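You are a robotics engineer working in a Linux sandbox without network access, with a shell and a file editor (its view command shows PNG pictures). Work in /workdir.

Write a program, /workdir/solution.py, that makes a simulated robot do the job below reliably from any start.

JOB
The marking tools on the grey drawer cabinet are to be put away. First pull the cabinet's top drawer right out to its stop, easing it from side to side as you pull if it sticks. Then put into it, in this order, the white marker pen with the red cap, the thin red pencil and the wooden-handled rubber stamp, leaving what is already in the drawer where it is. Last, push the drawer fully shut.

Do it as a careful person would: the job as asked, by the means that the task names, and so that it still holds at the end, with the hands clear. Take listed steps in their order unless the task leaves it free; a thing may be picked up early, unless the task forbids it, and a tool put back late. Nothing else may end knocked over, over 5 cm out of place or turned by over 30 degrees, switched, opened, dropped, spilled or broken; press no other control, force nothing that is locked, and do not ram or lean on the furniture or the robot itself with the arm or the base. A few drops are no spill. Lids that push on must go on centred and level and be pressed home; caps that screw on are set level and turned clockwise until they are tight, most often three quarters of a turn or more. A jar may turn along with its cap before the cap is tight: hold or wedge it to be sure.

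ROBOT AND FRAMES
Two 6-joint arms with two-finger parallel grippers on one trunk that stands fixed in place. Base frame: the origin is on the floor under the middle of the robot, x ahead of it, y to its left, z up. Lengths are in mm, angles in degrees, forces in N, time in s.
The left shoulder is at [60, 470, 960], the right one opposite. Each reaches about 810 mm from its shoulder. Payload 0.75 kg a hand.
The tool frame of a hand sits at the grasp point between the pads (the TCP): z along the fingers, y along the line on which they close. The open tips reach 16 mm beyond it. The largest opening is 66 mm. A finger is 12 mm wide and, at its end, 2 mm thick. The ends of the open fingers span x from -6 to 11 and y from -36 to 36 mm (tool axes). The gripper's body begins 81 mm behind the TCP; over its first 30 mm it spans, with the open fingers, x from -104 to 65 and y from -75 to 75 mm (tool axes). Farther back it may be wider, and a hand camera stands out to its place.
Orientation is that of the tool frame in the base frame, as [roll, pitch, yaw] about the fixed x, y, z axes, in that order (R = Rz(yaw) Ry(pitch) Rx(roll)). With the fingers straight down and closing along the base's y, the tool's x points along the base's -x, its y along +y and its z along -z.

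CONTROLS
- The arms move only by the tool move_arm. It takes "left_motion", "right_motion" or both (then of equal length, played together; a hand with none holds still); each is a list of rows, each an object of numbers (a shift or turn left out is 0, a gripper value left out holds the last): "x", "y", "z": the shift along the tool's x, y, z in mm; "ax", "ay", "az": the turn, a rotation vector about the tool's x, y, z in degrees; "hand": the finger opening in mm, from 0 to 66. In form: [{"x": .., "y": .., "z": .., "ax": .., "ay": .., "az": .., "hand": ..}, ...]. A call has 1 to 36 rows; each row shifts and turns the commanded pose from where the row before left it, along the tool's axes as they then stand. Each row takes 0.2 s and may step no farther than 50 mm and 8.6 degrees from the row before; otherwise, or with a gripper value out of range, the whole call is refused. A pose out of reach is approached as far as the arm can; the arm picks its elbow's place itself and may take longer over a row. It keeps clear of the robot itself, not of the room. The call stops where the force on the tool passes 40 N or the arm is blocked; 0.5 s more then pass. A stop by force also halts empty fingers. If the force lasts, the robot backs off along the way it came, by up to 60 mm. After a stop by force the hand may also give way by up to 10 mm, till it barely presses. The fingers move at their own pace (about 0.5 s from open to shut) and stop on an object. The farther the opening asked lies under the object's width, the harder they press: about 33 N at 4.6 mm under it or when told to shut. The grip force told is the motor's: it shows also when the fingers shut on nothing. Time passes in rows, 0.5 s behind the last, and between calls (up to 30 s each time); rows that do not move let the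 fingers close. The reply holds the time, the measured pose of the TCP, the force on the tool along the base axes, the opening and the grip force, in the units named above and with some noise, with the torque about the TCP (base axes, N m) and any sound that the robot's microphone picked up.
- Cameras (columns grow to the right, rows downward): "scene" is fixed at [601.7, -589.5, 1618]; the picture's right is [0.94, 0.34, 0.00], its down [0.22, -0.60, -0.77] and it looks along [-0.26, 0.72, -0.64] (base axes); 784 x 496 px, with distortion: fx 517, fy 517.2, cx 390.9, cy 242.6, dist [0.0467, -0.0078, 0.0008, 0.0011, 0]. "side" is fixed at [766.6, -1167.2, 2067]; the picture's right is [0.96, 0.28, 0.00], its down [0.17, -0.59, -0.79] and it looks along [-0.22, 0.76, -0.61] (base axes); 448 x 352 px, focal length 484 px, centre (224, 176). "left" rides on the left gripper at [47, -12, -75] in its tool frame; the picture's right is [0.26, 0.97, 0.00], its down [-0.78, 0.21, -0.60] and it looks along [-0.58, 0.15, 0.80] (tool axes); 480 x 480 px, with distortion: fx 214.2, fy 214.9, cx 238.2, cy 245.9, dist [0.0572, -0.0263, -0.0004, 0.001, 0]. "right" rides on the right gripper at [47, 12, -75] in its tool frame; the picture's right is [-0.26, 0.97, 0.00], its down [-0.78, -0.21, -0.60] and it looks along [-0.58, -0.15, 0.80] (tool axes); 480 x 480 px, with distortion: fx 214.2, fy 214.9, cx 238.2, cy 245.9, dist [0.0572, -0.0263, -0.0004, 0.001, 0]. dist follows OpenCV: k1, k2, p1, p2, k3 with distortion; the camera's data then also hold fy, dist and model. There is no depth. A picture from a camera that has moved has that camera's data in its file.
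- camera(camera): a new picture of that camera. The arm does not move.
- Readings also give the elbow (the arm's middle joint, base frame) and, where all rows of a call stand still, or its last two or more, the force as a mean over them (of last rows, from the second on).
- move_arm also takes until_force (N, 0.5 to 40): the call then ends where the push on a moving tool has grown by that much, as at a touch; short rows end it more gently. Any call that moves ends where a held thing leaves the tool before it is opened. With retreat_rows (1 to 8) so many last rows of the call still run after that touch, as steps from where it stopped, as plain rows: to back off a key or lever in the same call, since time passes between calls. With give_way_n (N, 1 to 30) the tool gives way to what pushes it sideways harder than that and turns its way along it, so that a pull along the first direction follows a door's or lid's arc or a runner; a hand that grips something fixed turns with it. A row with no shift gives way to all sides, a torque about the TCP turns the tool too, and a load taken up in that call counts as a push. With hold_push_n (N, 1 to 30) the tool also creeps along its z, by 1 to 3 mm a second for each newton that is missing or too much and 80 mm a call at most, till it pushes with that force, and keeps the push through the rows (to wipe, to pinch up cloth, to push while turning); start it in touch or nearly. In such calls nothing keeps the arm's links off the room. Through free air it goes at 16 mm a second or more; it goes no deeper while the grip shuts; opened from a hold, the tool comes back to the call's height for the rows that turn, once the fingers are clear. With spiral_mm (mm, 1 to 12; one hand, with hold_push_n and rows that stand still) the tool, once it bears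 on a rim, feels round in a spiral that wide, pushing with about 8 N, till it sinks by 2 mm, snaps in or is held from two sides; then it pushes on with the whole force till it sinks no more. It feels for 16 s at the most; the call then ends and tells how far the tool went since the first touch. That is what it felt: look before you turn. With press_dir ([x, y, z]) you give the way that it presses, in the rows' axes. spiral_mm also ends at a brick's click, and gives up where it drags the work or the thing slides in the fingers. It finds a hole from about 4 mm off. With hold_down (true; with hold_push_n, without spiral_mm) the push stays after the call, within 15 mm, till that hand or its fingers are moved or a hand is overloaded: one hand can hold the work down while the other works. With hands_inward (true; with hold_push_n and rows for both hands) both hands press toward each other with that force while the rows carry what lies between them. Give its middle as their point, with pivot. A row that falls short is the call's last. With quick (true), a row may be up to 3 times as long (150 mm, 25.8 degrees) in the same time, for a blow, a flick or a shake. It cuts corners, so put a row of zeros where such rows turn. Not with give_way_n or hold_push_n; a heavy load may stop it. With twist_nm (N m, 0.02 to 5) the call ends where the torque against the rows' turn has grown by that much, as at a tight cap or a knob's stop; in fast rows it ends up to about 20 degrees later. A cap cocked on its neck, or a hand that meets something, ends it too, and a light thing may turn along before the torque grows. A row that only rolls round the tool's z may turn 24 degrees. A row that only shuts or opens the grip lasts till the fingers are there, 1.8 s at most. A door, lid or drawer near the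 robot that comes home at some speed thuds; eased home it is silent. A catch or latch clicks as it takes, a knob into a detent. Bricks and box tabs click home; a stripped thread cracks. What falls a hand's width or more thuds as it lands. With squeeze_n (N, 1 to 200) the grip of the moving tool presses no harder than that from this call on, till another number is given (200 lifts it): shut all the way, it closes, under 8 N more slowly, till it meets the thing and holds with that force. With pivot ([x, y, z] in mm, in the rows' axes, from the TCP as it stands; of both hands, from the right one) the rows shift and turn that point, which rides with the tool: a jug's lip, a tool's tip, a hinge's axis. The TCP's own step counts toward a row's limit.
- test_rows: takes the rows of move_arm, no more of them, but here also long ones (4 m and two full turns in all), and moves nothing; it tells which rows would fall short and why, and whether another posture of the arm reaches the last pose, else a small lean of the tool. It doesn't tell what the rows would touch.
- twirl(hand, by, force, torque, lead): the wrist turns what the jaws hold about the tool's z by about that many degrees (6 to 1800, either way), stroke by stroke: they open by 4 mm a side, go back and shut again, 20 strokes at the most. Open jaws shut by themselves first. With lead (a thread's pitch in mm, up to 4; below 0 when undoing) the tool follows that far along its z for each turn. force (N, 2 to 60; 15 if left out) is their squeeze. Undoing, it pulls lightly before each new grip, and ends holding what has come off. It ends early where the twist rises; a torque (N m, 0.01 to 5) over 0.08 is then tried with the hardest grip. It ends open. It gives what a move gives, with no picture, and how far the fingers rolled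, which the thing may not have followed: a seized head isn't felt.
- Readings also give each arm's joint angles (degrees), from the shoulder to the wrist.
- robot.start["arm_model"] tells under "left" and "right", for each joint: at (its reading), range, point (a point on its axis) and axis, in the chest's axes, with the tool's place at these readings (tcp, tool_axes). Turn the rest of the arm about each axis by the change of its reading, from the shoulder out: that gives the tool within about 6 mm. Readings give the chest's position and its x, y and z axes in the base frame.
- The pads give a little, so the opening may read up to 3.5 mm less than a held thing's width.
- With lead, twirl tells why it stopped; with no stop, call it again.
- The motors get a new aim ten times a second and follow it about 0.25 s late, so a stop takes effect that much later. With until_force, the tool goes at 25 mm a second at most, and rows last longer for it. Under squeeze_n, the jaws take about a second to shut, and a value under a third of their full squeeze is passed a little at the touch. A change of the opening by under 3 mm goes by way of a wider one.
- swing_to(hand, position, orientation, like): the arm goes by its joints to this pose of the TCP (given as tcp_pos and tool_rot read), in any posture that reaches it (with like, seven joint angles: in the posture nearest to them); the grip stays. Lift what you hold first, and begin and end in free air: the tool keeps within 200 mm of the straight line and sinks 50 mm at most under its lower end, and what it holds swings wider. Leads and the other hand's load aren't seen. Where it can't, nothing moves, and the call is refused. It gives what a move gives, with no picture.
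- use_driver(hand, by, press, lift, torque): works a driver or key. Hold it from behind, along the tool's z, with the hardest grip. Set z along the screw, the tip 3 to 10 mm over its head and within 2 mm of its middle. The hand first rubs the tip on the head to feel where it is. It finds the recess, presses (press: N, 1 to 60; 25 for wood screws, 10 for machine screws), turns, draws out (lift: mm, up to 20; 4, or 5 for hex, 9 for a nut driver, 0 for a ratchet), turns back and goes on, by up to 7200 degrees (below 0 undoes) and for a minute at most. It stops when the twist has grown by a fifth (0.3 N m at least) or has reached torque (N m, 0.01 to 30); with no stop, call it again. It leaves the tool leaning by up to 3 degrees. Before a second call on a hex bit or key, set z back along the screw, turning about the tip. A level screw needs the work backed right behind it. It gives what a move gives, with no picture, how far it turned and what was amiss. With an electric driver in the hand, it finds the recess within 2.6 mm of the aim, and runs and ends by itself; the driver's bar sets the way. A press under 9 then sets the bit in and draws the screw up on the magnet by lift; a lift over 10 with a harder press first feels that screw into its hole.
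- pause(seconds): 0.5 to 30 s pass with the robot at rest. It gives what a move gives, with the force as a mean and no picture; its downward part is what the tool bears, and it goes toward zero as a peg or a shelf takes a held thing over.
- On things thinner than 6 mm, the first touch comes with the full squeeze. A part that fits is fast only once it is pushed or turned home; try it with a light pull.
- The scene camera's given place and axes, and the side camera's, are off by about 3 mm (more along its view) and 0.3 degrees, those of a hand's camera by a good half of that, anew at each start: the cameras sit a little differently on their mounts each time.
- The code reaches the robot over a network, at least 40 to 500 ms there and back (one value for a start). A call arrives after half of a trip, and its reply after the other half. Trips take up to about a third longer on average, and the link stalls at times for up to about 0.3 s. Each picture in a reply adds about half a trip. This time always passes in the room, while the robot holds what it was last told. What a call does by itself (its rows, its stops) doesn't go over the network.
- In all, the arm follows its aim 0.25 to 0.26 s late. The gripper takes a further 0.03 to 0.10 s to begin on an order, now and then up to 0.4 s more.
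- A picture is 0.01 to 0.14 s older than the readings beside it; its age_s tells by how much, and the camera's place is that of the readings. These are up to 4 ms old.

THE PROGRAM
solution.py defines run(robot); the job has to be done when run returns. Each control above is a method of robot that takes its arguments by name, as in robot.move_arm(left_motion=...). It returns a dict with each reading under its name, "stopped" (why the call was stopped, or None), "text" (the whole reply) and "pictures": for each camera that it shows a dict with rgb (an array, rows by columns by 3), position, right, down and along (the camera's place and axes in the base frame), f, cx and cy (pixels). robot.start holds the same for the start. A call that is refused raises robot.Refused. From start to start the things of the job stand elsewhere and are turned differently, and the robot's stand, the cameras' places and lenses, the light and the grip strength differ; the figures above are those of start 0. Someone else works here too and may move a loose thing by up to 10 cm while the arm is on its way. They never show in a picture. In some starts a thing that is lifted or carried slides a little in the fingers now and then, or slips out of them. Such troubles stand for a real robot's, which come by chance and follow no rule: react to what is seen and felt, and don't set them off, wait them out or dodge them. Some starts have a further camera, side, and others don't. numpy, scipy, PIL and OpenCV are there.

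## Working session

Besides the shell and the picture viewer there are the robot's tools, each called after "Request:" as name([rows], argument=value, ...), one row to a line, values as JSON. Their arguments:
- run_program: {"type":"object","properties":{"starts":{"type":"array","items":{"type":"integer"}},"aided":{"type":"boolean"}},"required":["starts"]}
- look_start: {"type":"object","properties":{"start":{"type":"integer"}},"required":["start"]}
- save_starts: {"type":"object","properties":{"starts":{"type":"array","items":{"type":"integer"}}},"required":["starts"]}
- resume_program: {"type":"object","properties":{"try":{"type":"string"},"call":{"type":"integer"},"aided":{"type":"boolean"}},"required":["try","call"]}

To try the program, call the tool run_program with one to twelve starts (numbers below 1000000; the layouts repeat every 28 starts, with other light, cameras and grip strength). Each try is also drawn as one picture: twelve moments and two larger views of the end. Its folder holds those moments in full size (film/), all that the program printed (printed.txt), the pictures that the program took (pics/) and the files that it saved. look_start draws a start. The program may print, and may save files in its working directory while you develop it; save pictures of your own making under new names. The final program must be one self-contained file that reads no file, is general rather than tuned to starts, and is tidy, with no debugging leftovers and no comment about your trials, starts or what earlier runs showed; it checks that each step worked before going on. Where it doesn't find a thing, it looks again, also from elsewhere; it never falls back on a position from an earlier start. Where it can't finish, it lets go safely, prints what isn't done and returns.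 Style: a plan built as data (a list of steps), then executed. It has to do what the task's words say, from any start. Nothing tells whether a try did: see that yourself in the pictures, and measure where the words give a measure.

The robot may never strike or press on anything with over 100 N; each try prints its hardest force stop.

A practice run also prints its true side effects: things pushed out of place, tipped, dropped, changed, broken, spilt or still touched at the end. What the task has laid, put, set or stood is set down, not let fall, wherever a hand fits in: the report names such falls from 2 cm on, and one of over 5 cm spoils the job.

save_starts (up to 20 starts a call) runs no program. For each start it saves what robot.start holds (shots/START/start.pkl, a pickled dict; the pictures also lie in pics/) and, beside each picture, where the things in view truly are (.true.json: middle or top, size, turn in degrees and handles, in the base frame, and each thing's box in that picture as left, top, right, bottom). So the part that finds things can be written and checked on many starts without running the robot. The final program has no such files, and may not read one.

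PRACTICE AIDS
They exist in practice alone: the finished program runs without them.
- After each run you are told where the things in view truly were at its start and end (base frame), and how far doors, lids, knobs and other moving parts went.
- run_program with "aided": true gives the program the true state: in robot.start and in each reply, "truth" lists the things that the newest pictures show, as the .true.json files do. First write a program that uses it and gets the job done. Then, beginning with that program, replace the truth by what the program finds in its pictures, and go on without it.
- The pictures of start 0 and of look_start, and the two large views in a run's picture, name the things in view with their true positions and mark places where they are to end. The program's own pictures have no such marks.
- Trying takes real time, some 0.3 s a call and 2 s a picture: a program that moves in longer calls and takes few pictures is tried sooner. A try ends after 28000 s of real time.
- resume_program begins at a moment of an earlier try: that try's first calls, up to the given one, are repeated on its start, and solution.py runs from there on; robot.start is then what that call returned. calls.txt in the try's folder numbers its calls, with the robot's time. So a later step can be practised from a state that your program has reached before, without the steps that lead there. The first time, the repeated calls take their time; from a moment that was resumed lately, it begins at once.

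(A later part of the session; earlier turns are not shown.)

View /workdir/dev/m0.png

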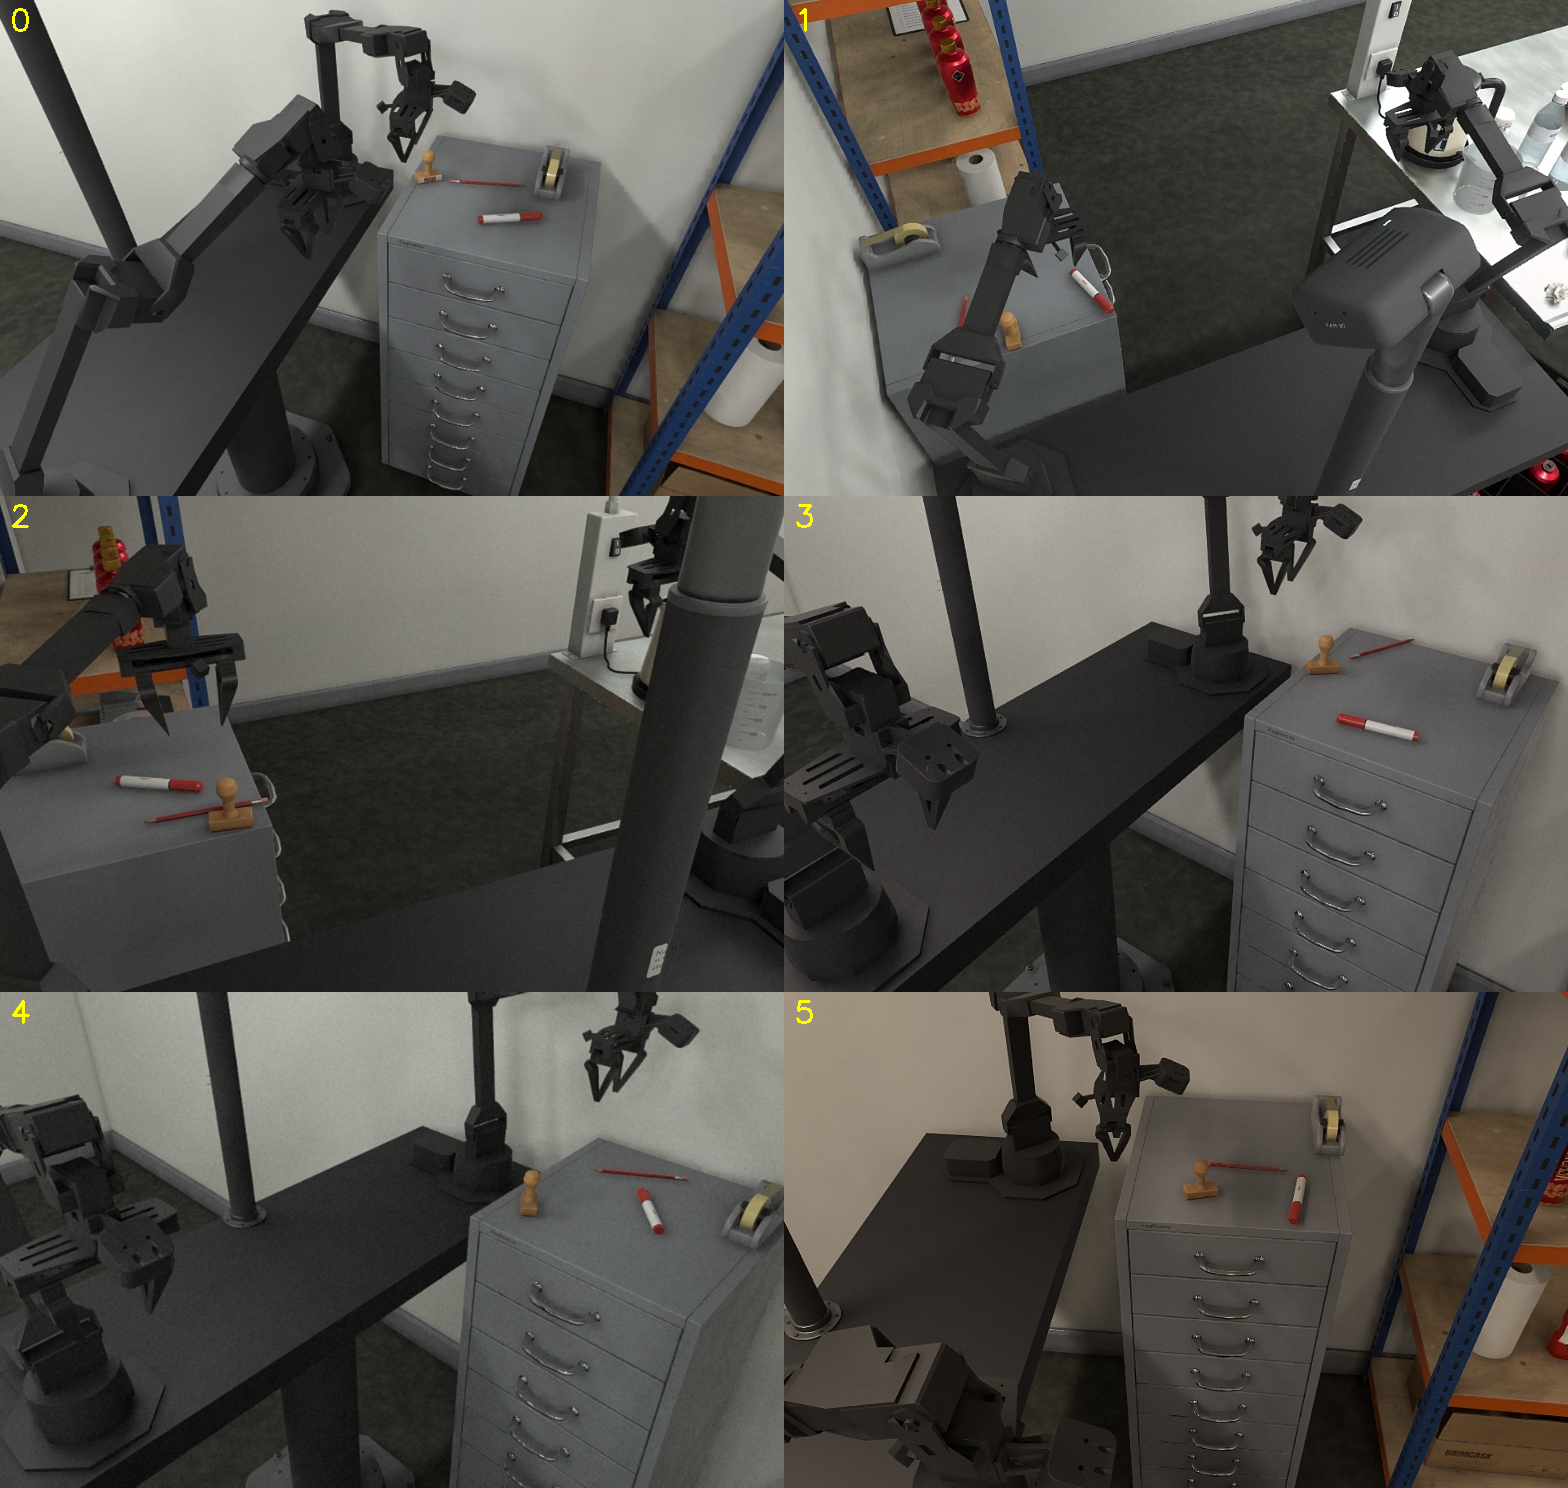

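View /workdir/dev/m12.png

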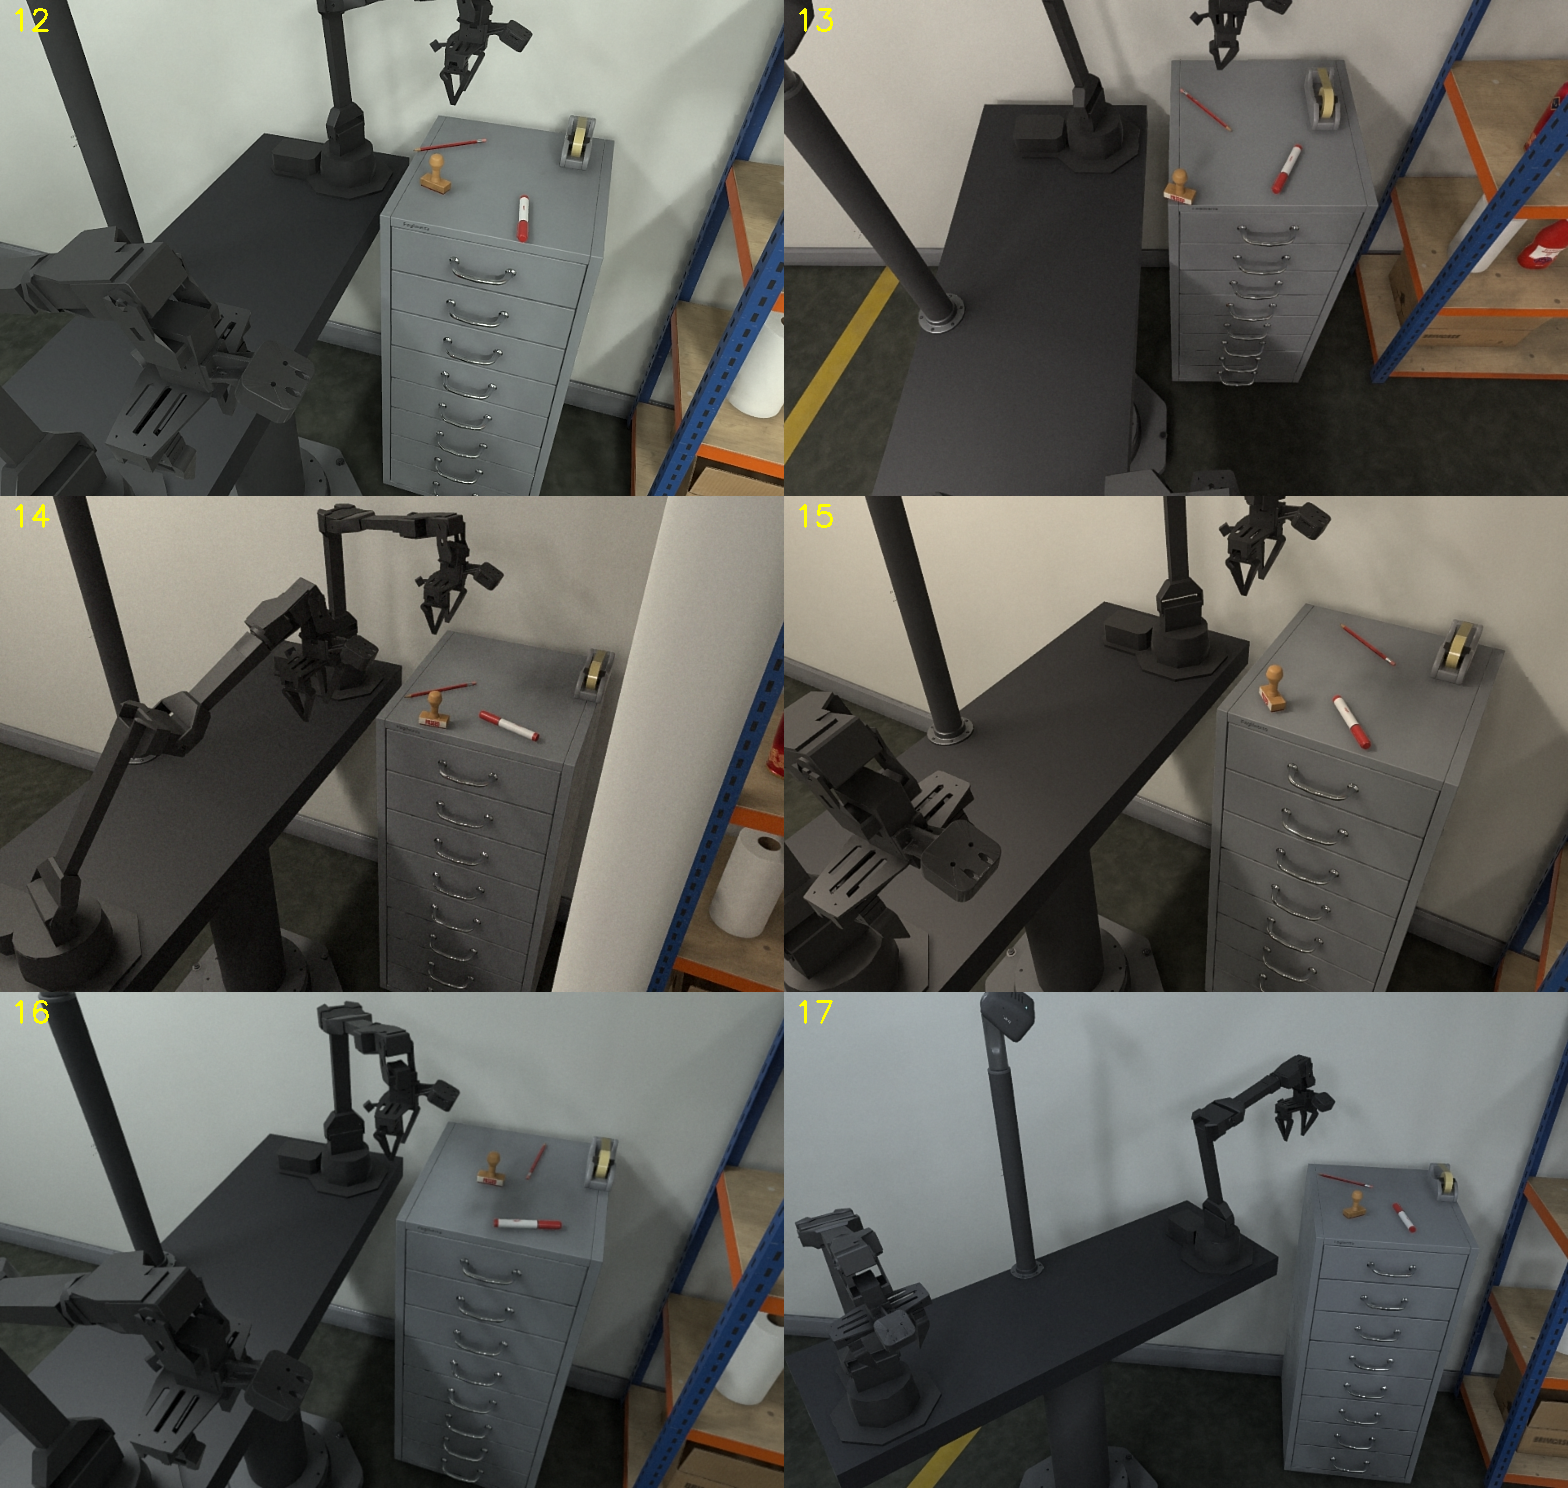

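```bash
cd /workdir; cat > dev/mm.py <<'E'
import pickle, numpy as np, cv2
ims=[pickle.load(open(f'shots/{s}/start.pkl','rb'))['pictures']['scene']['rgb'] for s in [6,7,8,9,10,11,18,19,20,21,22,23,24,25,26,27]]
g=[cv2.resize(x,(392,248),interpolation=cv2.INTER_AREA) for x in ims]
m=np.vstack([np.hstack(g[i:i+4]) for i in range(0,16,4)])
cv2.imwrite('dev/a.png',m[...,::-1])
im=pickle.load(open(f'shots/3/start.pkl','rb'))['pictures']['scene']['rgb']
cv2.imwrite('dev/b.png',cv2.resize(im[110:400,440:784],None,fx=3.5,fy=3.5,interpolation=cv2.INTER_CUBIC)[...,::-1])
E
python3 dev/mm.py
```

```text
(no output)
```

View /workdir/dev/a.png

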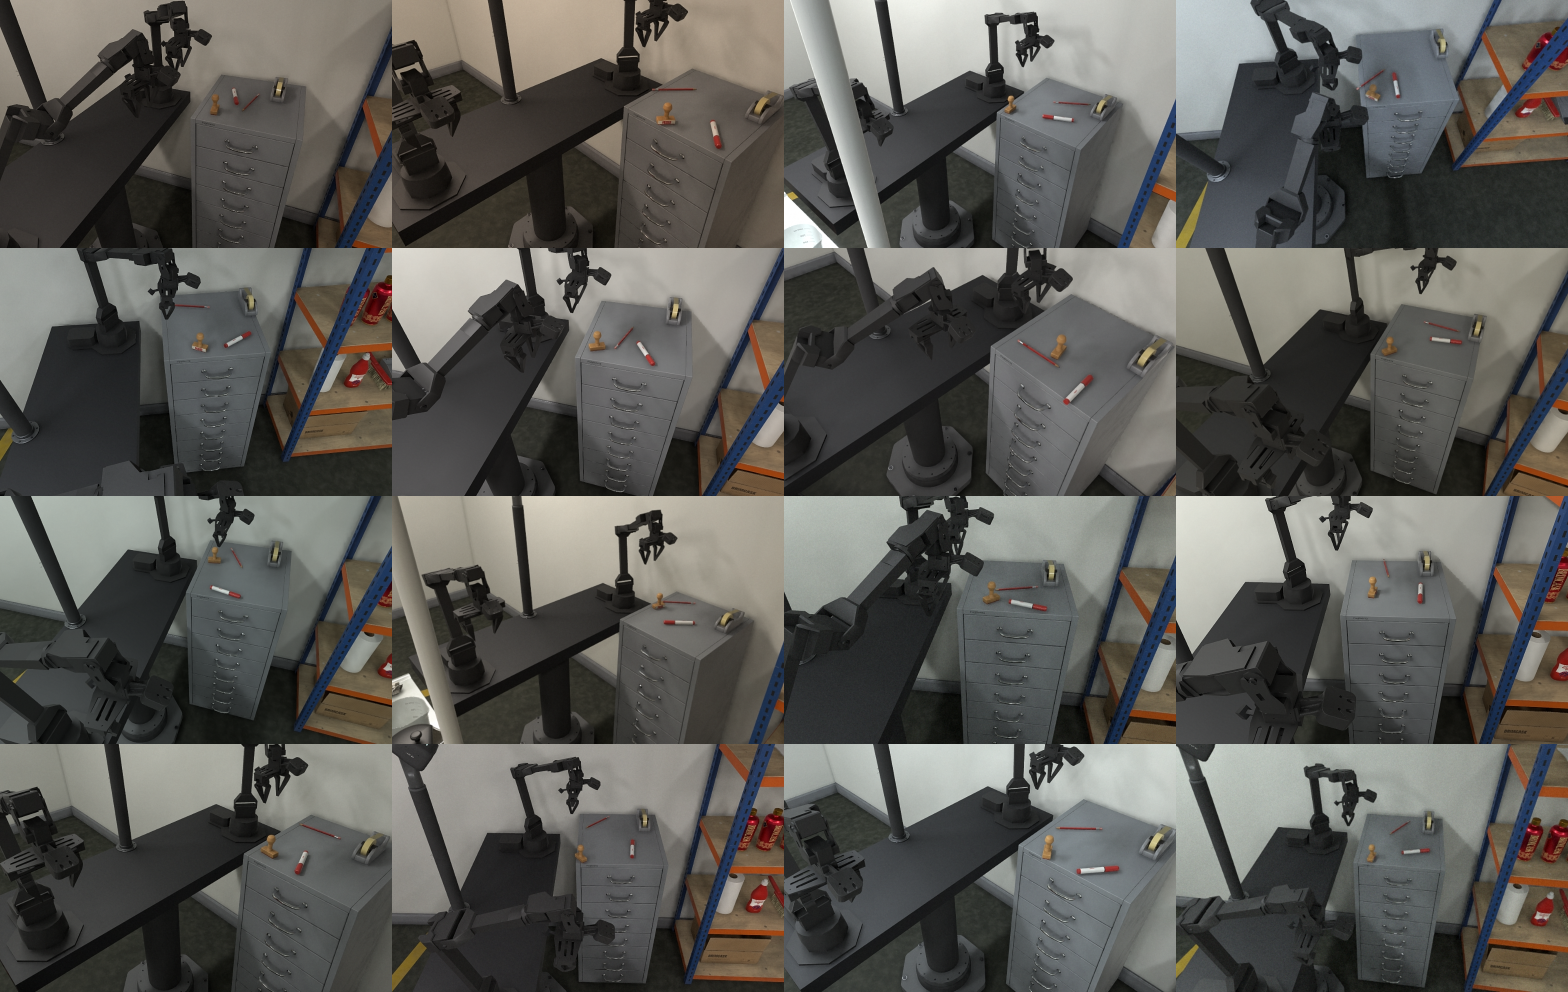

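View /workdir/dev/b.png

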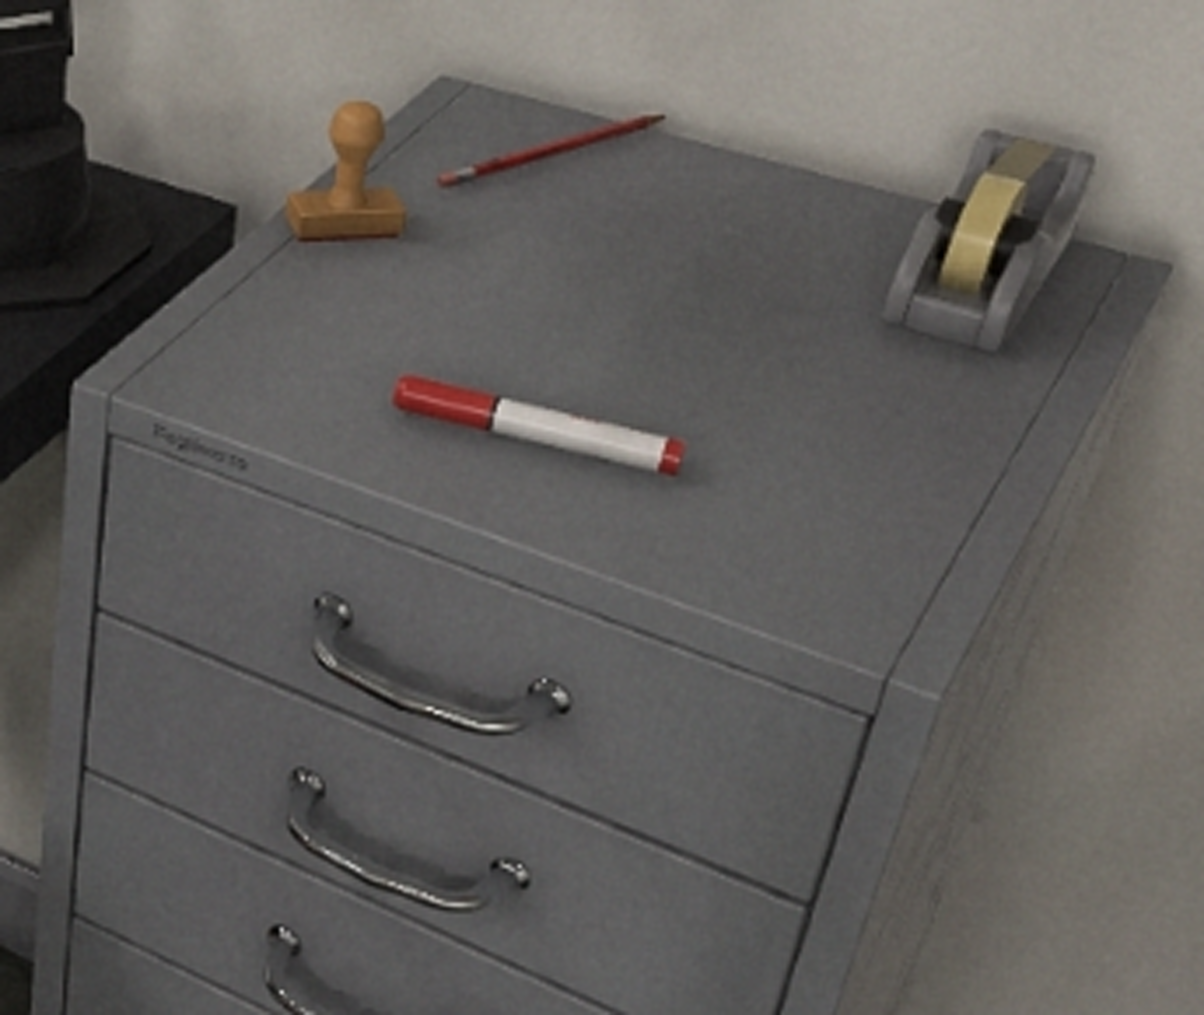

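```bash
cd /workdir; cat > dev/geo0.py <<'E'
import pickle, numpy as np, cv2
def ray(p,uv):
    K=np.array([[p['f'],0,p['cx']],[0,p.get('fy',p['f']),p['cy']],[0,0,1]])
    n=cv2.undistortPoints(np.array([[uv]],float),K,np.array(p.get('dist',np.zeros(5)),float))[0,0]
    return n[0]*p['right']+n[1]*p['down']+p['along']
def hit(p,uv,ax,val):
    d=ray(p,uv); return np.round(p['position']+d*(val-p['position'][ax])/d[ax],1)
p=pickle.load(open('shots/3/start.pkl','rb'))['pictures']['scene']
z=lambda u,v:(440+(u+.5)/3.5-.5,110+(v+.5)/3.5-.5)
for n,uv in dict(FL=(76,386),FLi=(109,394),FR=(939,697),FRi=(888,678),BL=(443,75),BR=(1172,263)).items(): print(n,hit(p,z(*uv),2,950))
y=hit(p,z(76,386),2,950)[1]*.5+hit(p,z(939,697),2,950)[1]*.5
for n,uv in dict(d1L=(107,434),d1R=(871,717),d2L=(96,610),d2R=(808,907),d3L=(83,770),d4L=(75,915),hL=(335,608),hR=(551,695),h2L=(309,780),h2R=(513,871)).items(): print(n,hit(p,z(*uv),1,y))
for uv in [(320,650),(350,678),(420,709),(490,728),(520,726)]: print(hit(p,z(*uv),2,874))
E
python3 dev/geo0.py
```

```text
FL [289.  189.6 950. ]
FLi [306.3 192.9 950. ]
FR [705.2 193.  950. ]
FRi [684.7 193.3 950. ]
BL [285. 643. 950.]
BR [703.3 646.2 950. ]
d1L [307.9 191.3 927.3]
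d1R [683.4 191.3 929.2]
d2L [309.7 191.3 814.9]
d2R [682.7 191.3 816.4]
d3L [309.5 191.3 701.1]
d4L [311.7 191.3 589.2]
hL [441.4 191.3 876.6]
hR [551.8 191.3 875.8]
h2L [441.4 191.3 763.8]
h2R [552.2 191.3 763.1]
[449.  160.1 874. ]
[470.  149.3 874. ]
[506.2 147.8 874. ]
[537.8 154.3 874. ]
[548.3 163.8 874. ]
```

```bash
cd /workdir; cat > dev/lib0.py <<'E'
import numpy as np, cv2, pickle
from scipy.spatial.transform import Rotation as Rot
np.set_printoptions(precision=1, suppress=True, linewidth=200)
def unit(v):
    v=np.asarray(v,float); return v/np.linalg.norm(v)
def rpy(a): return Rot.from_euler('xyz',a,degrees=True).as_matrix()
def rotv(v): return Rot.from_rotvec(np.asarray(v,float),degrees=True).as_matrix()
def frame(z,y):
    z=unit(z); y=unit(np.asarray(y,float)-np.dot(y,z)*z); return np.column_stack([np.cross(y,z),y,z])
SH={'left':np.array([60,470,960.]),'right':np.array([60,-470,960.])}
def posture(hand,p,R):
    L1,L2,L3=305.9,300.,199.8
    d=p-L3*R[:,2]-SH[hand]; yaw=np.arctan2(d[1],d[0]); r=np.hypot(*d[:2]); D=np.linalg.norm(d)
    if D>=L1+L2: return None
    el=np.arctan2(d[2],r)+np.arccos((L1**2+D*D-L2**2)/(2*L1*D))
    bend=np.pi-np.arccos((L1**2+L2**2-D*D)/(2*L1*L2))
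    fe=el-bend
    f=np.array([np.cos(yaw)*np.cos(fe),np.sin(yaw)*np.cos(fe),np.sin(fe)]); a=np.array([-np.sin(yaw),np.cos(yaw),0]); n=np.cross(a,f)
    z=R[:,2]; pitch=np.arccos(np.clip(z@f,-1,1)); roll=np.arctan2(-z@a,z@n)
    a2=a*np.cos(roll)+n*np.sin(roll)
    spin=np.arctan2(np.cross(a2,R[:,1])@z,a2@R[:,1])
    return np.degrees([yaw,np.radians(78.7)-el,bend+np.radians(11.3),roll,pitch,spin]),D
class Bot:
    def __init__(s,robot):
        s.r=robot; s.last=robot.start; s.log=[]
        s.cmd={h:s.pose(h) for h in SH}
    def pose(s,h): return np.array(s.last[h+'_tcp_pos'],float), rpy(s.last[h+'_tool_rot'])
    def rows(s,p0,R0,p1,R1,step,turn=8,hand=None):
        rv=Rot.from_matrix(R0.T@R1).as_rotvec(degrees=True)
        n=int(max(1,np.ceil(np.linalg.norm(p1-p0)/step),np.ceil(np.linalg.norm(rv)/turn)))
        out=[]
        for i in range(n):
            d=(R0@rotv(rv*i/n)).T@(p1-p0)/n
            row=dict(zip(('x','y','z','ax','ay','az'),map(float,[*d,*(rv/n)])))
            if hand is not None: row['hand']=hand
            out.append(row)
        return out
    def send(s,h,rows,tag='',**kw):
        for i in range(0,len(rows),36):
            s.last=s.r.move_arm(**{h+'_motion':rows[i:i+36]},**kw)
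            s.log.append((tag,s.last))
            if s.last['stopped']: break
        s.show(h,tag)
        return s.last
    def show(s,h,tag):
        l=s.last
        tr=[t['now'] for t in l.get('truth',{}).get('things',[]) if t['name'].startswith('top ')] if isinstance(l.get('truth'),dict) else [t['now'] for t in l.get('truth',[]) if t['name'].startswith('top ')]
        print(tag,'t',l['time_s'],l[h+'_tcp_pos'],l[h+'_tool_rot'],'F',l[h+'_contact_force'],'w',l[h+'_gripper_width'],l[h+'_grip_force'],'stop',l['stopped'],'dr',tr,list(l.get('pictures',{})))
    def go(s,h,p,R,step=40,hand=None,tag='go',frm=None,**kw):
        p=np.asarray(p,float)
        p0,R0=s.cmd[h] if frm=='cmd' else s.pose(h)
        s.cmd[h]=(p,R)
        return s.send(h,s.rows(p0,R0,p,R,step,hand=hand),tag+str(p),**kw)
    def cam(s,c,tag=''):
        s.last=s.r.camera(camera=c); s.log.append((tag,s.last)); return s.last['pictures'][c]
    def dump(s):
        pickle.dump(s.log,open('log.pkl','wb'))
def things(rep):
    t=rep['truth']
    if isinstance(t,dict): t=t['things']
    return {x['name']:x for x in t}
E
cat > dev/e1.py <<'E'
def run(robot):
    b=Bot(robot)
    try:
        print(robot.start['truth'])
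        T=things(robot.start)['top decal cabinet drawer']
        H=np.array(T['handles'][0]); out=unit(T['axis']); side=np.cross([0,0,1],out); up=np.array([0,0,1.])
        print(posture('left',*b.pose('left')),robot.start['left_joint angles'])
        t=np.radians(30)
        R=frame(-up*np.cos(t)-out*np.sin(t),-out)
        print(posture('left',H,R))
        b.go('left',H+up*230+out*60,R,hand=30)
        print(b.last['text'])
        b.send('left',[{'x':0.}],'zero')
        b.send('left',[{'x':0.}],'zero')
        b.send('left',[{'x':10.}],'x10')
        b.send('left',[{'x':-10.}],'x-10')
        b.send('left',[{'z':2.}],'z2')
        b.send('left',[{'z':2.}],'z2')
        b.send('left',[{'z':2.}],'z2')
        b.send('left',[{'z':-2.}],'z-2')
        b.send('left',[{'z':-2.}],'z-2')
        b.send('left',[{'z':-2.}],'z-2')
        b.go('left',H-R[:,2]*90,R,frm='cmd')
        b.cam('left'); b.cam('scene')
        b.go('left',H-R[:,2]*45,R,frm='cmd')
        b.cam('left'); b.cam('scene')
        print(b.last['text'])
    finally:
        b.dump()
E
cat dev/lib0.py dev/e1.py > solution.py
```

```text
(no output)
```

Request:
run_program(starts=[3], aided=true)

```text
start 3: the program ran to its end; ended at 13 s after 17 calls; force stops 1, the hardest at 40 N; side effects: none; picture: runs/003_start3/film.png
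truly, at the start (base frame, mm): top decal cabinet drawer middle [500.0, 317.0, 855.0], slid to 0.0 (shut 0.0, open 365.0); marker pen middle [498.0, 274.0, 959.0], turned -170.0 degrees; pencil middle [390.0, 568.0, 954.0], turned 65.0 degrees; rubber stamp middle [331.0, 412.0, 988.0], turned -139.0 degrees; measuring jug middle [310.0, -760.0, 952.0], turned -130.0 degrees; kettle lid middle [525.0, -777.0, 1095.0], turned to -0.0 degrees (shut 0.0, open 82.0); kettle switch middle [416.0, -792.0, 918.0], turned to 0.0 degrees (shut 0.0, open 14.0); kettle middle [515.0, -803.0, 994.0], turned -110.0 degrees
truly, at the end (base frame, mm): top decal cabinet drawer middle [500.0, 317.0, 855.0], slid to 0.0 (shut 0.0, open 365.0); marker pen middle [498.0, 274.0, 959.0], turned -170.0 degrees; pencil middle [390.0, 568.0, 954.0], turned 65.0 degrees; rubber stamp middle [331.0, 412.0, 988.0], turned -139.0 degrees; second decal cabinet drawer middle [500.0, 317.0, 742.0], slid to 0.0 (shut 0.0, open 365.0); measuring jug middle [310.0, -760.0, 952.0], turned -130.0 degrees; third decal cabinet drawer middle [500.0, 317.0, 628.0], slid to 0.0 (shut 0.0, open 365.0); kettle lid middle [525.0, -777.0, 1095.0], turned to -0.0 degrees (shut 0.0, open 82.0); kettle switch middle [416.0, -792.0, 918.0], turned to 0.0 degrees (shut 0.0, open 14.0); kettle middle [515.0, -803.0, 994.0], turned -110.0 degrees; tape dispenser middle [630.0, 552.0, 986.0], turned -90.0 degrees
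truly, parts that move: top decal cabinet drawer slides from 0 (shut) to 365 (open) mm: 0 at the start, 0 to 0 on the way, 0 at the end; kettle lid turns from 0 (shut) to 82 (open) degrees: -0 at the start, -0 to -0 on the way, -0 at the end; kettle switch turns from 0 (shut) to 14 (open) degrees: 0 at the start, 0 to 0 on the way, 0 at the end; second decal cabinet drawer slides from 0 (shut) to 365 (open) mm: 0 at the start, 0 to 0 on the way, 0 at the end; third decal cabinet drawer slides from 0 (shut) to 365 (open) mm: 0 at the start, 0 to 0 on the way, 0 at the end
 194.0, 1126.6] [164.1, 0.1, -179.8] F [-16.0, 16.9, -14.1] w 30.0 0.0 stop None dr [0.0] []
time_s: 1.6
left_tcp_pos: [394.0, 194.0, 1126.6]
left_tool_rot: [164.1, 0.1, -179.8]
left_contact_force: [-16.0, 16.9, -14.1]
left_torque: [-0.29, -0.18, -0.06]
left_gripper_width: 30.0
left_grip_force: 0.0
left_joint angles: [44.7, 28.9, 0.0, 36.6, -13.8, 125.1, 38.0]
left_elbow: [200.1, 331.1, 1194.0]
left hand out of reach, approached as far as the arm can: row 5 (row 5: joint 5 at its end (1 is at the shoulder); short by 8.0 mm and 1.0 degrees)
right_tcp_pos: [300.4, -470.0, 1158.4]
right_tool_rot: [179.9, -0.4, 179.8]
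right_contact_force: [-0.7, -0.8, -1.1]
right_torque: [0.04, 0.02, 0.05]
right_gripper_width: 66.0
right_grip_force: 0.1
right_joint angles: [-0.1, -19.2, 0.0, 90.7, 0.1, 108.9, 0.1]
right_elbow: [17.0, -470.1, 1263.1]
left joints allow a turn about the tool's z of: [210.0, -130.0]
chest position: [-0.1, 0.0, 960.0]
chest axes: [[1.0, 0.0, 0.0], [0.0, 1.0, 0.0], [0.0, 0.0, 1.0]]
zero t 2.4 [396.7, 192.0, 1126.2] [164.3, 0.5, -179.8] F [-20.7, 21.9, -20.6] w 30.0 0.1 stop None dr [0.0] []
zero t 3.2 [396.8, 191.9, 1126.3] [164.3, 0.5, -179.8] F [-18.8, 20.1, -20.3] w 30.0 0.0 stop None dr [0.0] []
x10 t 4.0 [389.6, 189.7, 1113.6] [162.4, -1.3, -179.9] F [20.8, -20.3, 13.8] w 30.0 0.0 stop None dr [0.0] []
x-10 t 4.8 [393.7, 191.8, 1126.4] [164.1, 0.2, 179.9] F [-19.2, 19.6, -18.5] w 30.0 0.1 stop None dr [0.0] []
z2 t 5.6 [394.8, 191.6, 1126.5] [164.2, 0.4, 179.8] F [-1.5, 0.3, 1.5] w 30.0 0.0 stop None dr [0.0] []
z2 t 6.4 [395.4, 191.4, 1116.5] [163.3, -0.7, 179.6] F [13.6, -14.9, 11.4] w 30.0 0.0 stop None dr [0.0] []
z2 t 7.2 [396.2, 191.4, 1114.5] [163.2, -0.9, 179.6] F [14.8, -16.3, 12.5] w 30.0 0.0 stop None dr [0.0] []
z-2 t 8.0 [396.2, 191.5, 1114.5] [163.2, -0.9, 179.6] F [-4.6, 4.6, -7.7] w 30.0 0.1 stop None dr [0.0] []
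z-2 t 8.8 [394.9, 192.1, 1118.7] [163.4, -0.7, 179.8] F [-9.9, 11.0, -12.3] w 30.0 0.1 stop None dr [0.0] []
z-2 t 9.6 [394.7, 192.4, 1124.1] [164.0, -0.1, 179.9] F [-15.5, 16.3, -17.1] w 30.0 0.0 stop None dr [0.0] []
go[500.  101.  951.9] t 10.9 [396.9, 173.7, 975.6] [163.5, -0.4, 179.9] F [7.7, -7.6, 4.7] w 30.0 0.0 stop None dr [0.0] []
go[500.  123.5 913. ] t 12.7 [394.8, 175.9, 960.5] [166.4, 2.6, 179.2] F [6.3, -8.7, 7.8] w 30.2 0.6 stop stopped in row 2 (left hand): the force on the tool passed its limit at 40 N (the readings are from after the stop); the commanded pose is now the measured one dr [0.0] []
taken
```

```bash
cd /workdir; ls -R runs/003_start3 | head -40; head -c 2500 runs/003_start3/printed.txt; cat runs/003_start3/calls.txt | head -20
```

```text
runs/003_start3:
calls.txt
film
film.png
log.pkl
pics
printed.txt
solution.py

runs/003_start3/film:
00_0s.png
01_0s.png
02_6s.png
03_6s.png
04_11s.png
05_11s.png
06_11s.png
07_11s.png
08_13s.png
09_13s.png
10_13s.png
11_13s.png

runs/003_start3/pics:
000_left.json
000_left.png
000_right.json
000_right.png
000_scene.json
000_scene.png
000_side.json
000_side.png
015_left.json
015_left.png
016_scene.json
016_scene.png
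018_left.json
018_left.png
019_scene.json
019_scene.png
[{'name': 'top decal cabinet drawer', 'centre': [500.0, 317.0, 855.0], 'handles': [[500.0, 146.0, 874.0]], 'moves': 'slides', 'axis': [0.0, -1.0, 0.0], 'now': 0.0, 'shut_open': [0.0, 365.0]}, {'name': 'marker pen', 'centre': [498.0, 274.0, 959.0], 'size': [135.0, 20.0, 18.0], 'yaw': -170.0, 'tilt': 0, 'foot_top_z': [950.0, 968.0]}, {'name': 'pencil', 'centre': [390.0, 568.0, 954.0], 'size': [172.0, 8.0, 8.0], 'yaw': 65.0, 'tilt': 0, 'foot_top_z': [950.0, 958.0]}, {'name': 'rubber stamp', 'centre': [331.0, 412.0, 988.0], 'size': [60.0, 30.0, 77.0], 'yaw': -139.0, 'tilt': 0, 'foot_top_z': [950.0, 1027.0]}, {'name': 'measuring jug', 'centre': [310.0, -760.0, 952.0], 'size': [173.0, 120.0, 145.0], 'yaw': -130.0, 'tilt': 0, 'foot_top_z': [880.0, 1025.0], 'handles': [[258.0, -822.0, 960.0]]}, {'name': 'kettle lid', 'centre': [525.0, -777.0, 1095.0], 'handles': [[531.0, -761.0, 1118.0]], 'moves': 'turns', 'axis': [0.94, -0.34, 0.0], 'pivot': [505.0, -831.0, 1095.0], 'now': -0.0, 'shut_open': [0.0, 82.0]}, {'name': 'kettle switch', 'centre': [416.0, -792.0, 918.0], 'handles': [[411.0, -793.0, 922.0]], 'moves': 'turns', 'axis': [0.17, -0.99, 0.0], 'pivot': [455.0, -785.0, 918.0], 'now': 0.0, 'shut_open': [0.0, 14.0]}, {'name': 'kettle', 'centre': [515.0, -803.0, 994.0], 'size': [219.0, 156.0, 196.0], 'yaw': -110.0, 'tilt': 0, 'foot_top_z': [896.0, 1092.0], 'handles': [[483.0, -891.0, 1009.0]]}]
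(array([-35.6, -15.3,  87.9,  -0.1, 107.8, -35.6]), np.float64(475.57786155977294)) [35.6, -15.2, 0.0, 87.8, 0.0, 107.9, 35.6]
None
go[ 500.   86. 1104.] t 1.6 [394.0, 194.0, 1126.6] [164.1, 0.1, -179.8] F [-16.0, 16.9, -14.1] w 30.0 0.0 stop None dr [0.0] []
time_s: 1.6
left_tcp_pos: [394.0, 194.0, 1126.6]
left_tool_rot: [164.1, 0.1, -179.8]
left_contact_force: [-16.0, 16.9, -14.1]
left_torque: [-0.29, -0.18, -0.06]
left_gripper_width: 30.0
left_grip_force: 0.0
left_joint angles: [44.7, 28.9, 0.0, 36.6, -13.8, 125.1, 38.0]
left_elbow: [200.1, 331.1, 1194.0]
left hand out of reach, approached as far as the arm can: row 5 (row 5: joint 5 at its end (1 is at the shoulder); short by 8.0 mm and 1.0 degrees)
right_tcp_pos: [300.4, -470.0, 1158.4]
right_tool_rot: [179.9, -0.4, 179.8]
right_contact_force: [-0.7, -0.8, -1.1]
right_torque: [0.04, 0.02, 0.05]
right_gripper_width: 66.0
right_grip_force: 0.1
right_joint angles: [-0.1, -19.2, 0.0, 90.7, 0.1, 108.9, 0.1]
right_elbow: [17.0, -470.1, 1263.1]
left joints allow a turn about the tool's z of: [210.0, -130.0]
chest position: [-01 1.6 s move_arm
2 2.4 s move_arm
3 3.2 s move_arm
4 4.0 s move_arm
5 4.8 s move_arm
6 5.6 s move_arm
7 6.4 s move_arm
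8 7.2 s move_arm
9 8.0 s move_arm
10 8.8 s move_arm
11 9.6 s move_arm
12 10.9 s move_arm
13 11.0 s camera
14 11.2 s camera
15 12.7 s move_arm
16 12.8 s camera
17 13.0 s camera
```

View /workdir/runs/003_start3/film.png

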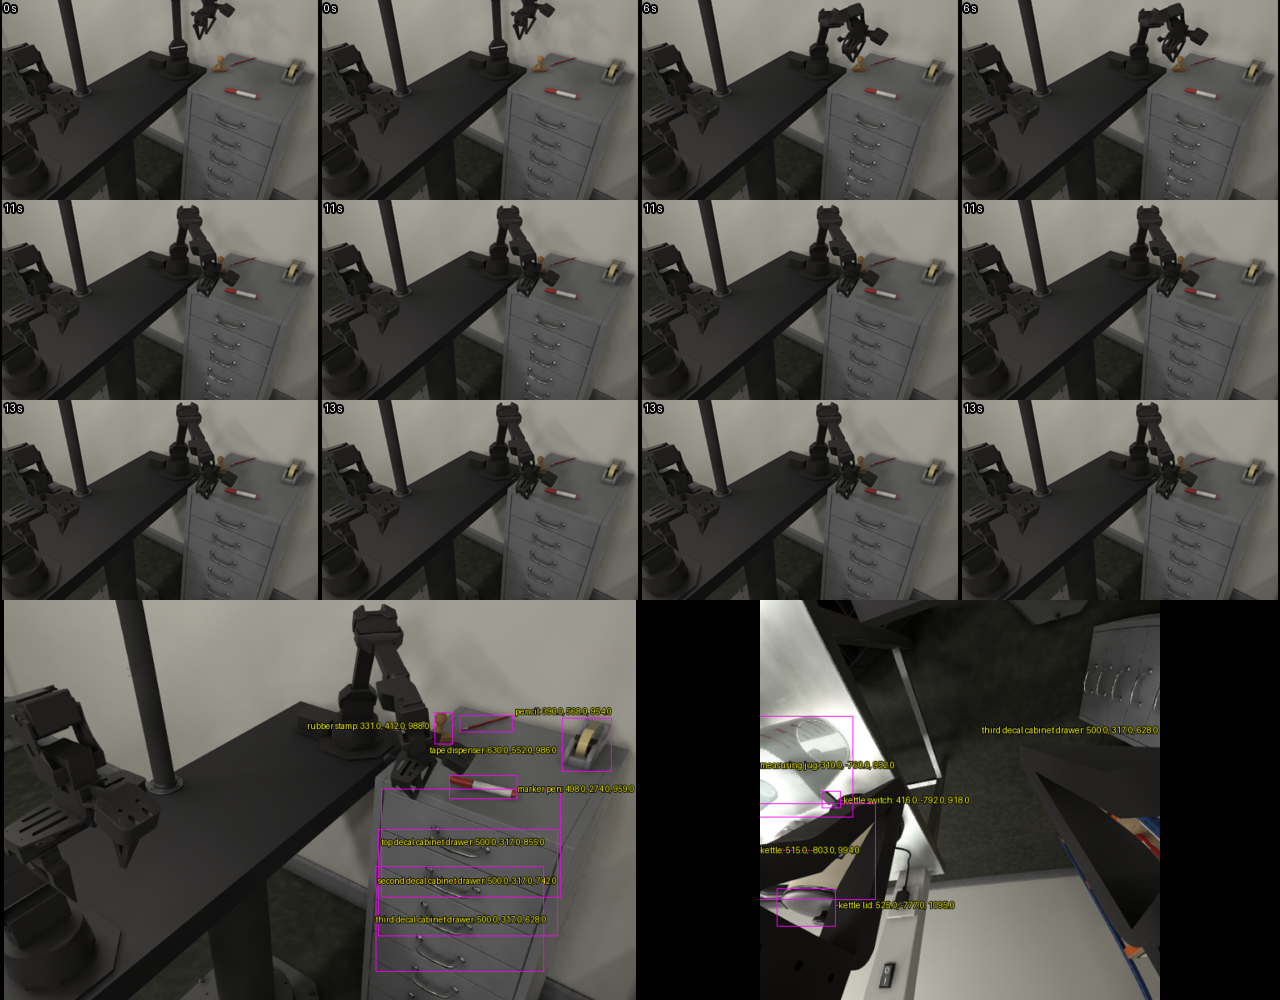

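```bash
cd /workdir; cat > dev/t1.py <<'E'
exec(open('dev/lib0.py').read())
d=pickle.load(open('shots/3/start.pkl','rb')); p=d['pictures']['scene']
for dist in (450,550,650):
  for off in (-100,0):
    c=p['position']+p['along']*dist+p['right']*off
    view=unit(c-p['position'])
    for sx in (1,-1):
        z=sx*p['right']; z=unit(z-view*(z@view))
        for name,y in (('alongx',np.cross(z,view)),('alongx2',-np.cross(z,view)),('alongy',view),('alongy2',-view)):
            R=frame(z,y); q=posture('right',c+z*70,R)
            if q and q[0][4]<120 and q[1]<590: print(dist,off,sx,name,c,q[0],q[1])
E
python3 dev/t1.py
```

```text
450 -100 1 alongx [ 481.7 -455.6 1334.1] [-13.4  -0.8  73.5 -72.9  64.  -10.5] 518.9301048664146
450 -100 1 alongx2 [ 481.7 -455.6 1334.1] [-13.4  -0.8  73.5 -72.9  64.  169.5] 518.9301048664146
450 -100 1 alongy [ 481.7 -455.6 1334.1] [ -13.4   -0.8   73.5  -72.9   64.  -100.5] 518.9301048664146
450 -100 1 alongy2 [ 481.7 -455.6 1334.1] [-13.4  -0.8  73.5 -72.9  64.   79.5] 518.9301048664146
450 0 1 alongx [ 562.4 -396.6 1334.1] [ -0.5  10.   62.7 -68.2  40.   -6.8] 545.9413927312993
450 0 1 alongx2 [ 562.4 -396.6 1334.1] [ -0.5  10.   62.7 -68.2  40.  173.2] 545.9413927312993
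450 0 1 alongy [ 562.4 -396.6 1334.1] [ -0.5  10.   62.7 -68.2  40.  -96.8] 545.9413927312993
450 0 1 alongy2 [ 562.4 -396.6 1334.1] [ -0.5  10.   62.7 -68.2  40.   83.2] 545.9413927312993
550 -100 1 alongx [ 432.9 -388.9 1277.7] [ -2.  -14.6  99.7 -77.7  47.8 -21.9] 434.25909910360866
550 -100 1 alongx2 [ 432.9 -388.9 1277.7] [ -2.  -14.6  99.7 -77.7  47.8 158.1] 434.25909910360866
550 -100 1 alongy [ 432.9 -388.9 1277.7] [  -2.   -14.6   99.7  -77.7   47.8 -111.9] 434.25909910360866
550 -100 1 alongy2 [ 432.9 -388.9 1277.7] [ -2.  -14.6  99.7 -77.7  47.8  68.1] 434.25909910360866
550 0 1 alongx [ 513.7 -329.9 1277.7] [ 10.3  -0.9  87.7 -83.4  26.  -26.9] 476.13012643330063
550 0 1 alongx2 [ 513.7 -329.9 1277.7] [ 10.3  -0.9  87.7 -83.4  26.  153.1] 476.13012643330063
550 0 1 alongy [ 513.7 -329.9 1277.7] [  10.3   -0.9   87.7  -83.4   26.  -116.9] 476.13012643330063
550 0 1 alongy2 [ 513.7 -329.9 1277.7] [ 10.3  -0.9  87.7 -83.4  26.   63.1] 476.13012643330063
650 -100 1 alongx [ 384.2 -322.2 1221.4] [ 14.3 -22.8 118.  -89.2  28.9 -35.8] 361.57733401643947
650 -100 1 alongx2 [ 384.2 -322.2 1221.4] [ 14.3 -22.8 118.  -89.2  28.9 144.2] 361.57733401643947
650 -100 1 alongy [ 384.2 -322.2 1221.4] [  14.3  -22.8  118.   -89.2   28.9 -125.8] 361.57733401643947
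650 -100 1 alongy2 [ 384.2 -322.2 1221.4] [ 14.3 -22.8 118.  -89.2  28.9  54.2] 361.57733401643947
650 0 1 alongx [ 464.9 -263.2 1221.4] [  23.4   -5.6  103.9 -122.4   15.1  -67.6] 418.7446554851665
650 0 1 alongx2 [ 464.9 -263.2 1221.4] [  23.4   -5.6  103.9 -122.4   15.1  112.4] 418.7446554851665
650 0 1 alongy [ 464.9 -263.2 1221.4] [  23.4   -5.6  103.9 -122.4   15.1 -157.6] 418.7446554851665
650 0 1 alongy2 [ 464.9 -263.2 1221.4] [  23.4   -5.6  103.9 -122.4   15.1   22.4] 418.7446554851665
```

```bash
cd /workdir; cat > dev/e2.py <<'E'
def run(robot):
    b=Bot(robot)
    try:
        p=robot.start['pictures']['scene']
        c=p['position']+p['along']*450; view=p['along']; z=p['right']
        for name,y,w in (('alongx',np.cross(z,view),66),('alongx',np.cross(z,view),0),('alongx',np.cross(z,view),24),('alongy',-view,24)):
            b.go('right',c+z*70,frame(z,y),frm='cmd',hand=w)
            b.send('right',[{'hand':w}]*3)
            b.cam('scene',name); b.cam('right',name)
        # left: look at handle
        T=things(robot.start)['top decal cabinet drawer']
        H=np.array(T['handles'][0]); out=unit(T['axis']); up=np.array([0,0,1.])
        R=frame([0.52,0.40,-0.74],-out)
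        for P in ([380,130,1090],H-R[:,2]*130,H-R[:,2]*80,H-R[:,2]*40):
            print(posture('left',np.array(P,float),R))
            b.go('left',P,R,frm='cmd',hand=24)
            b.cam('left'); b.cam('scene')
    finally:
        b.dump()
E
cat dev/lib0.py dev/e2.py > solution.py
```

```text
(no output)
```

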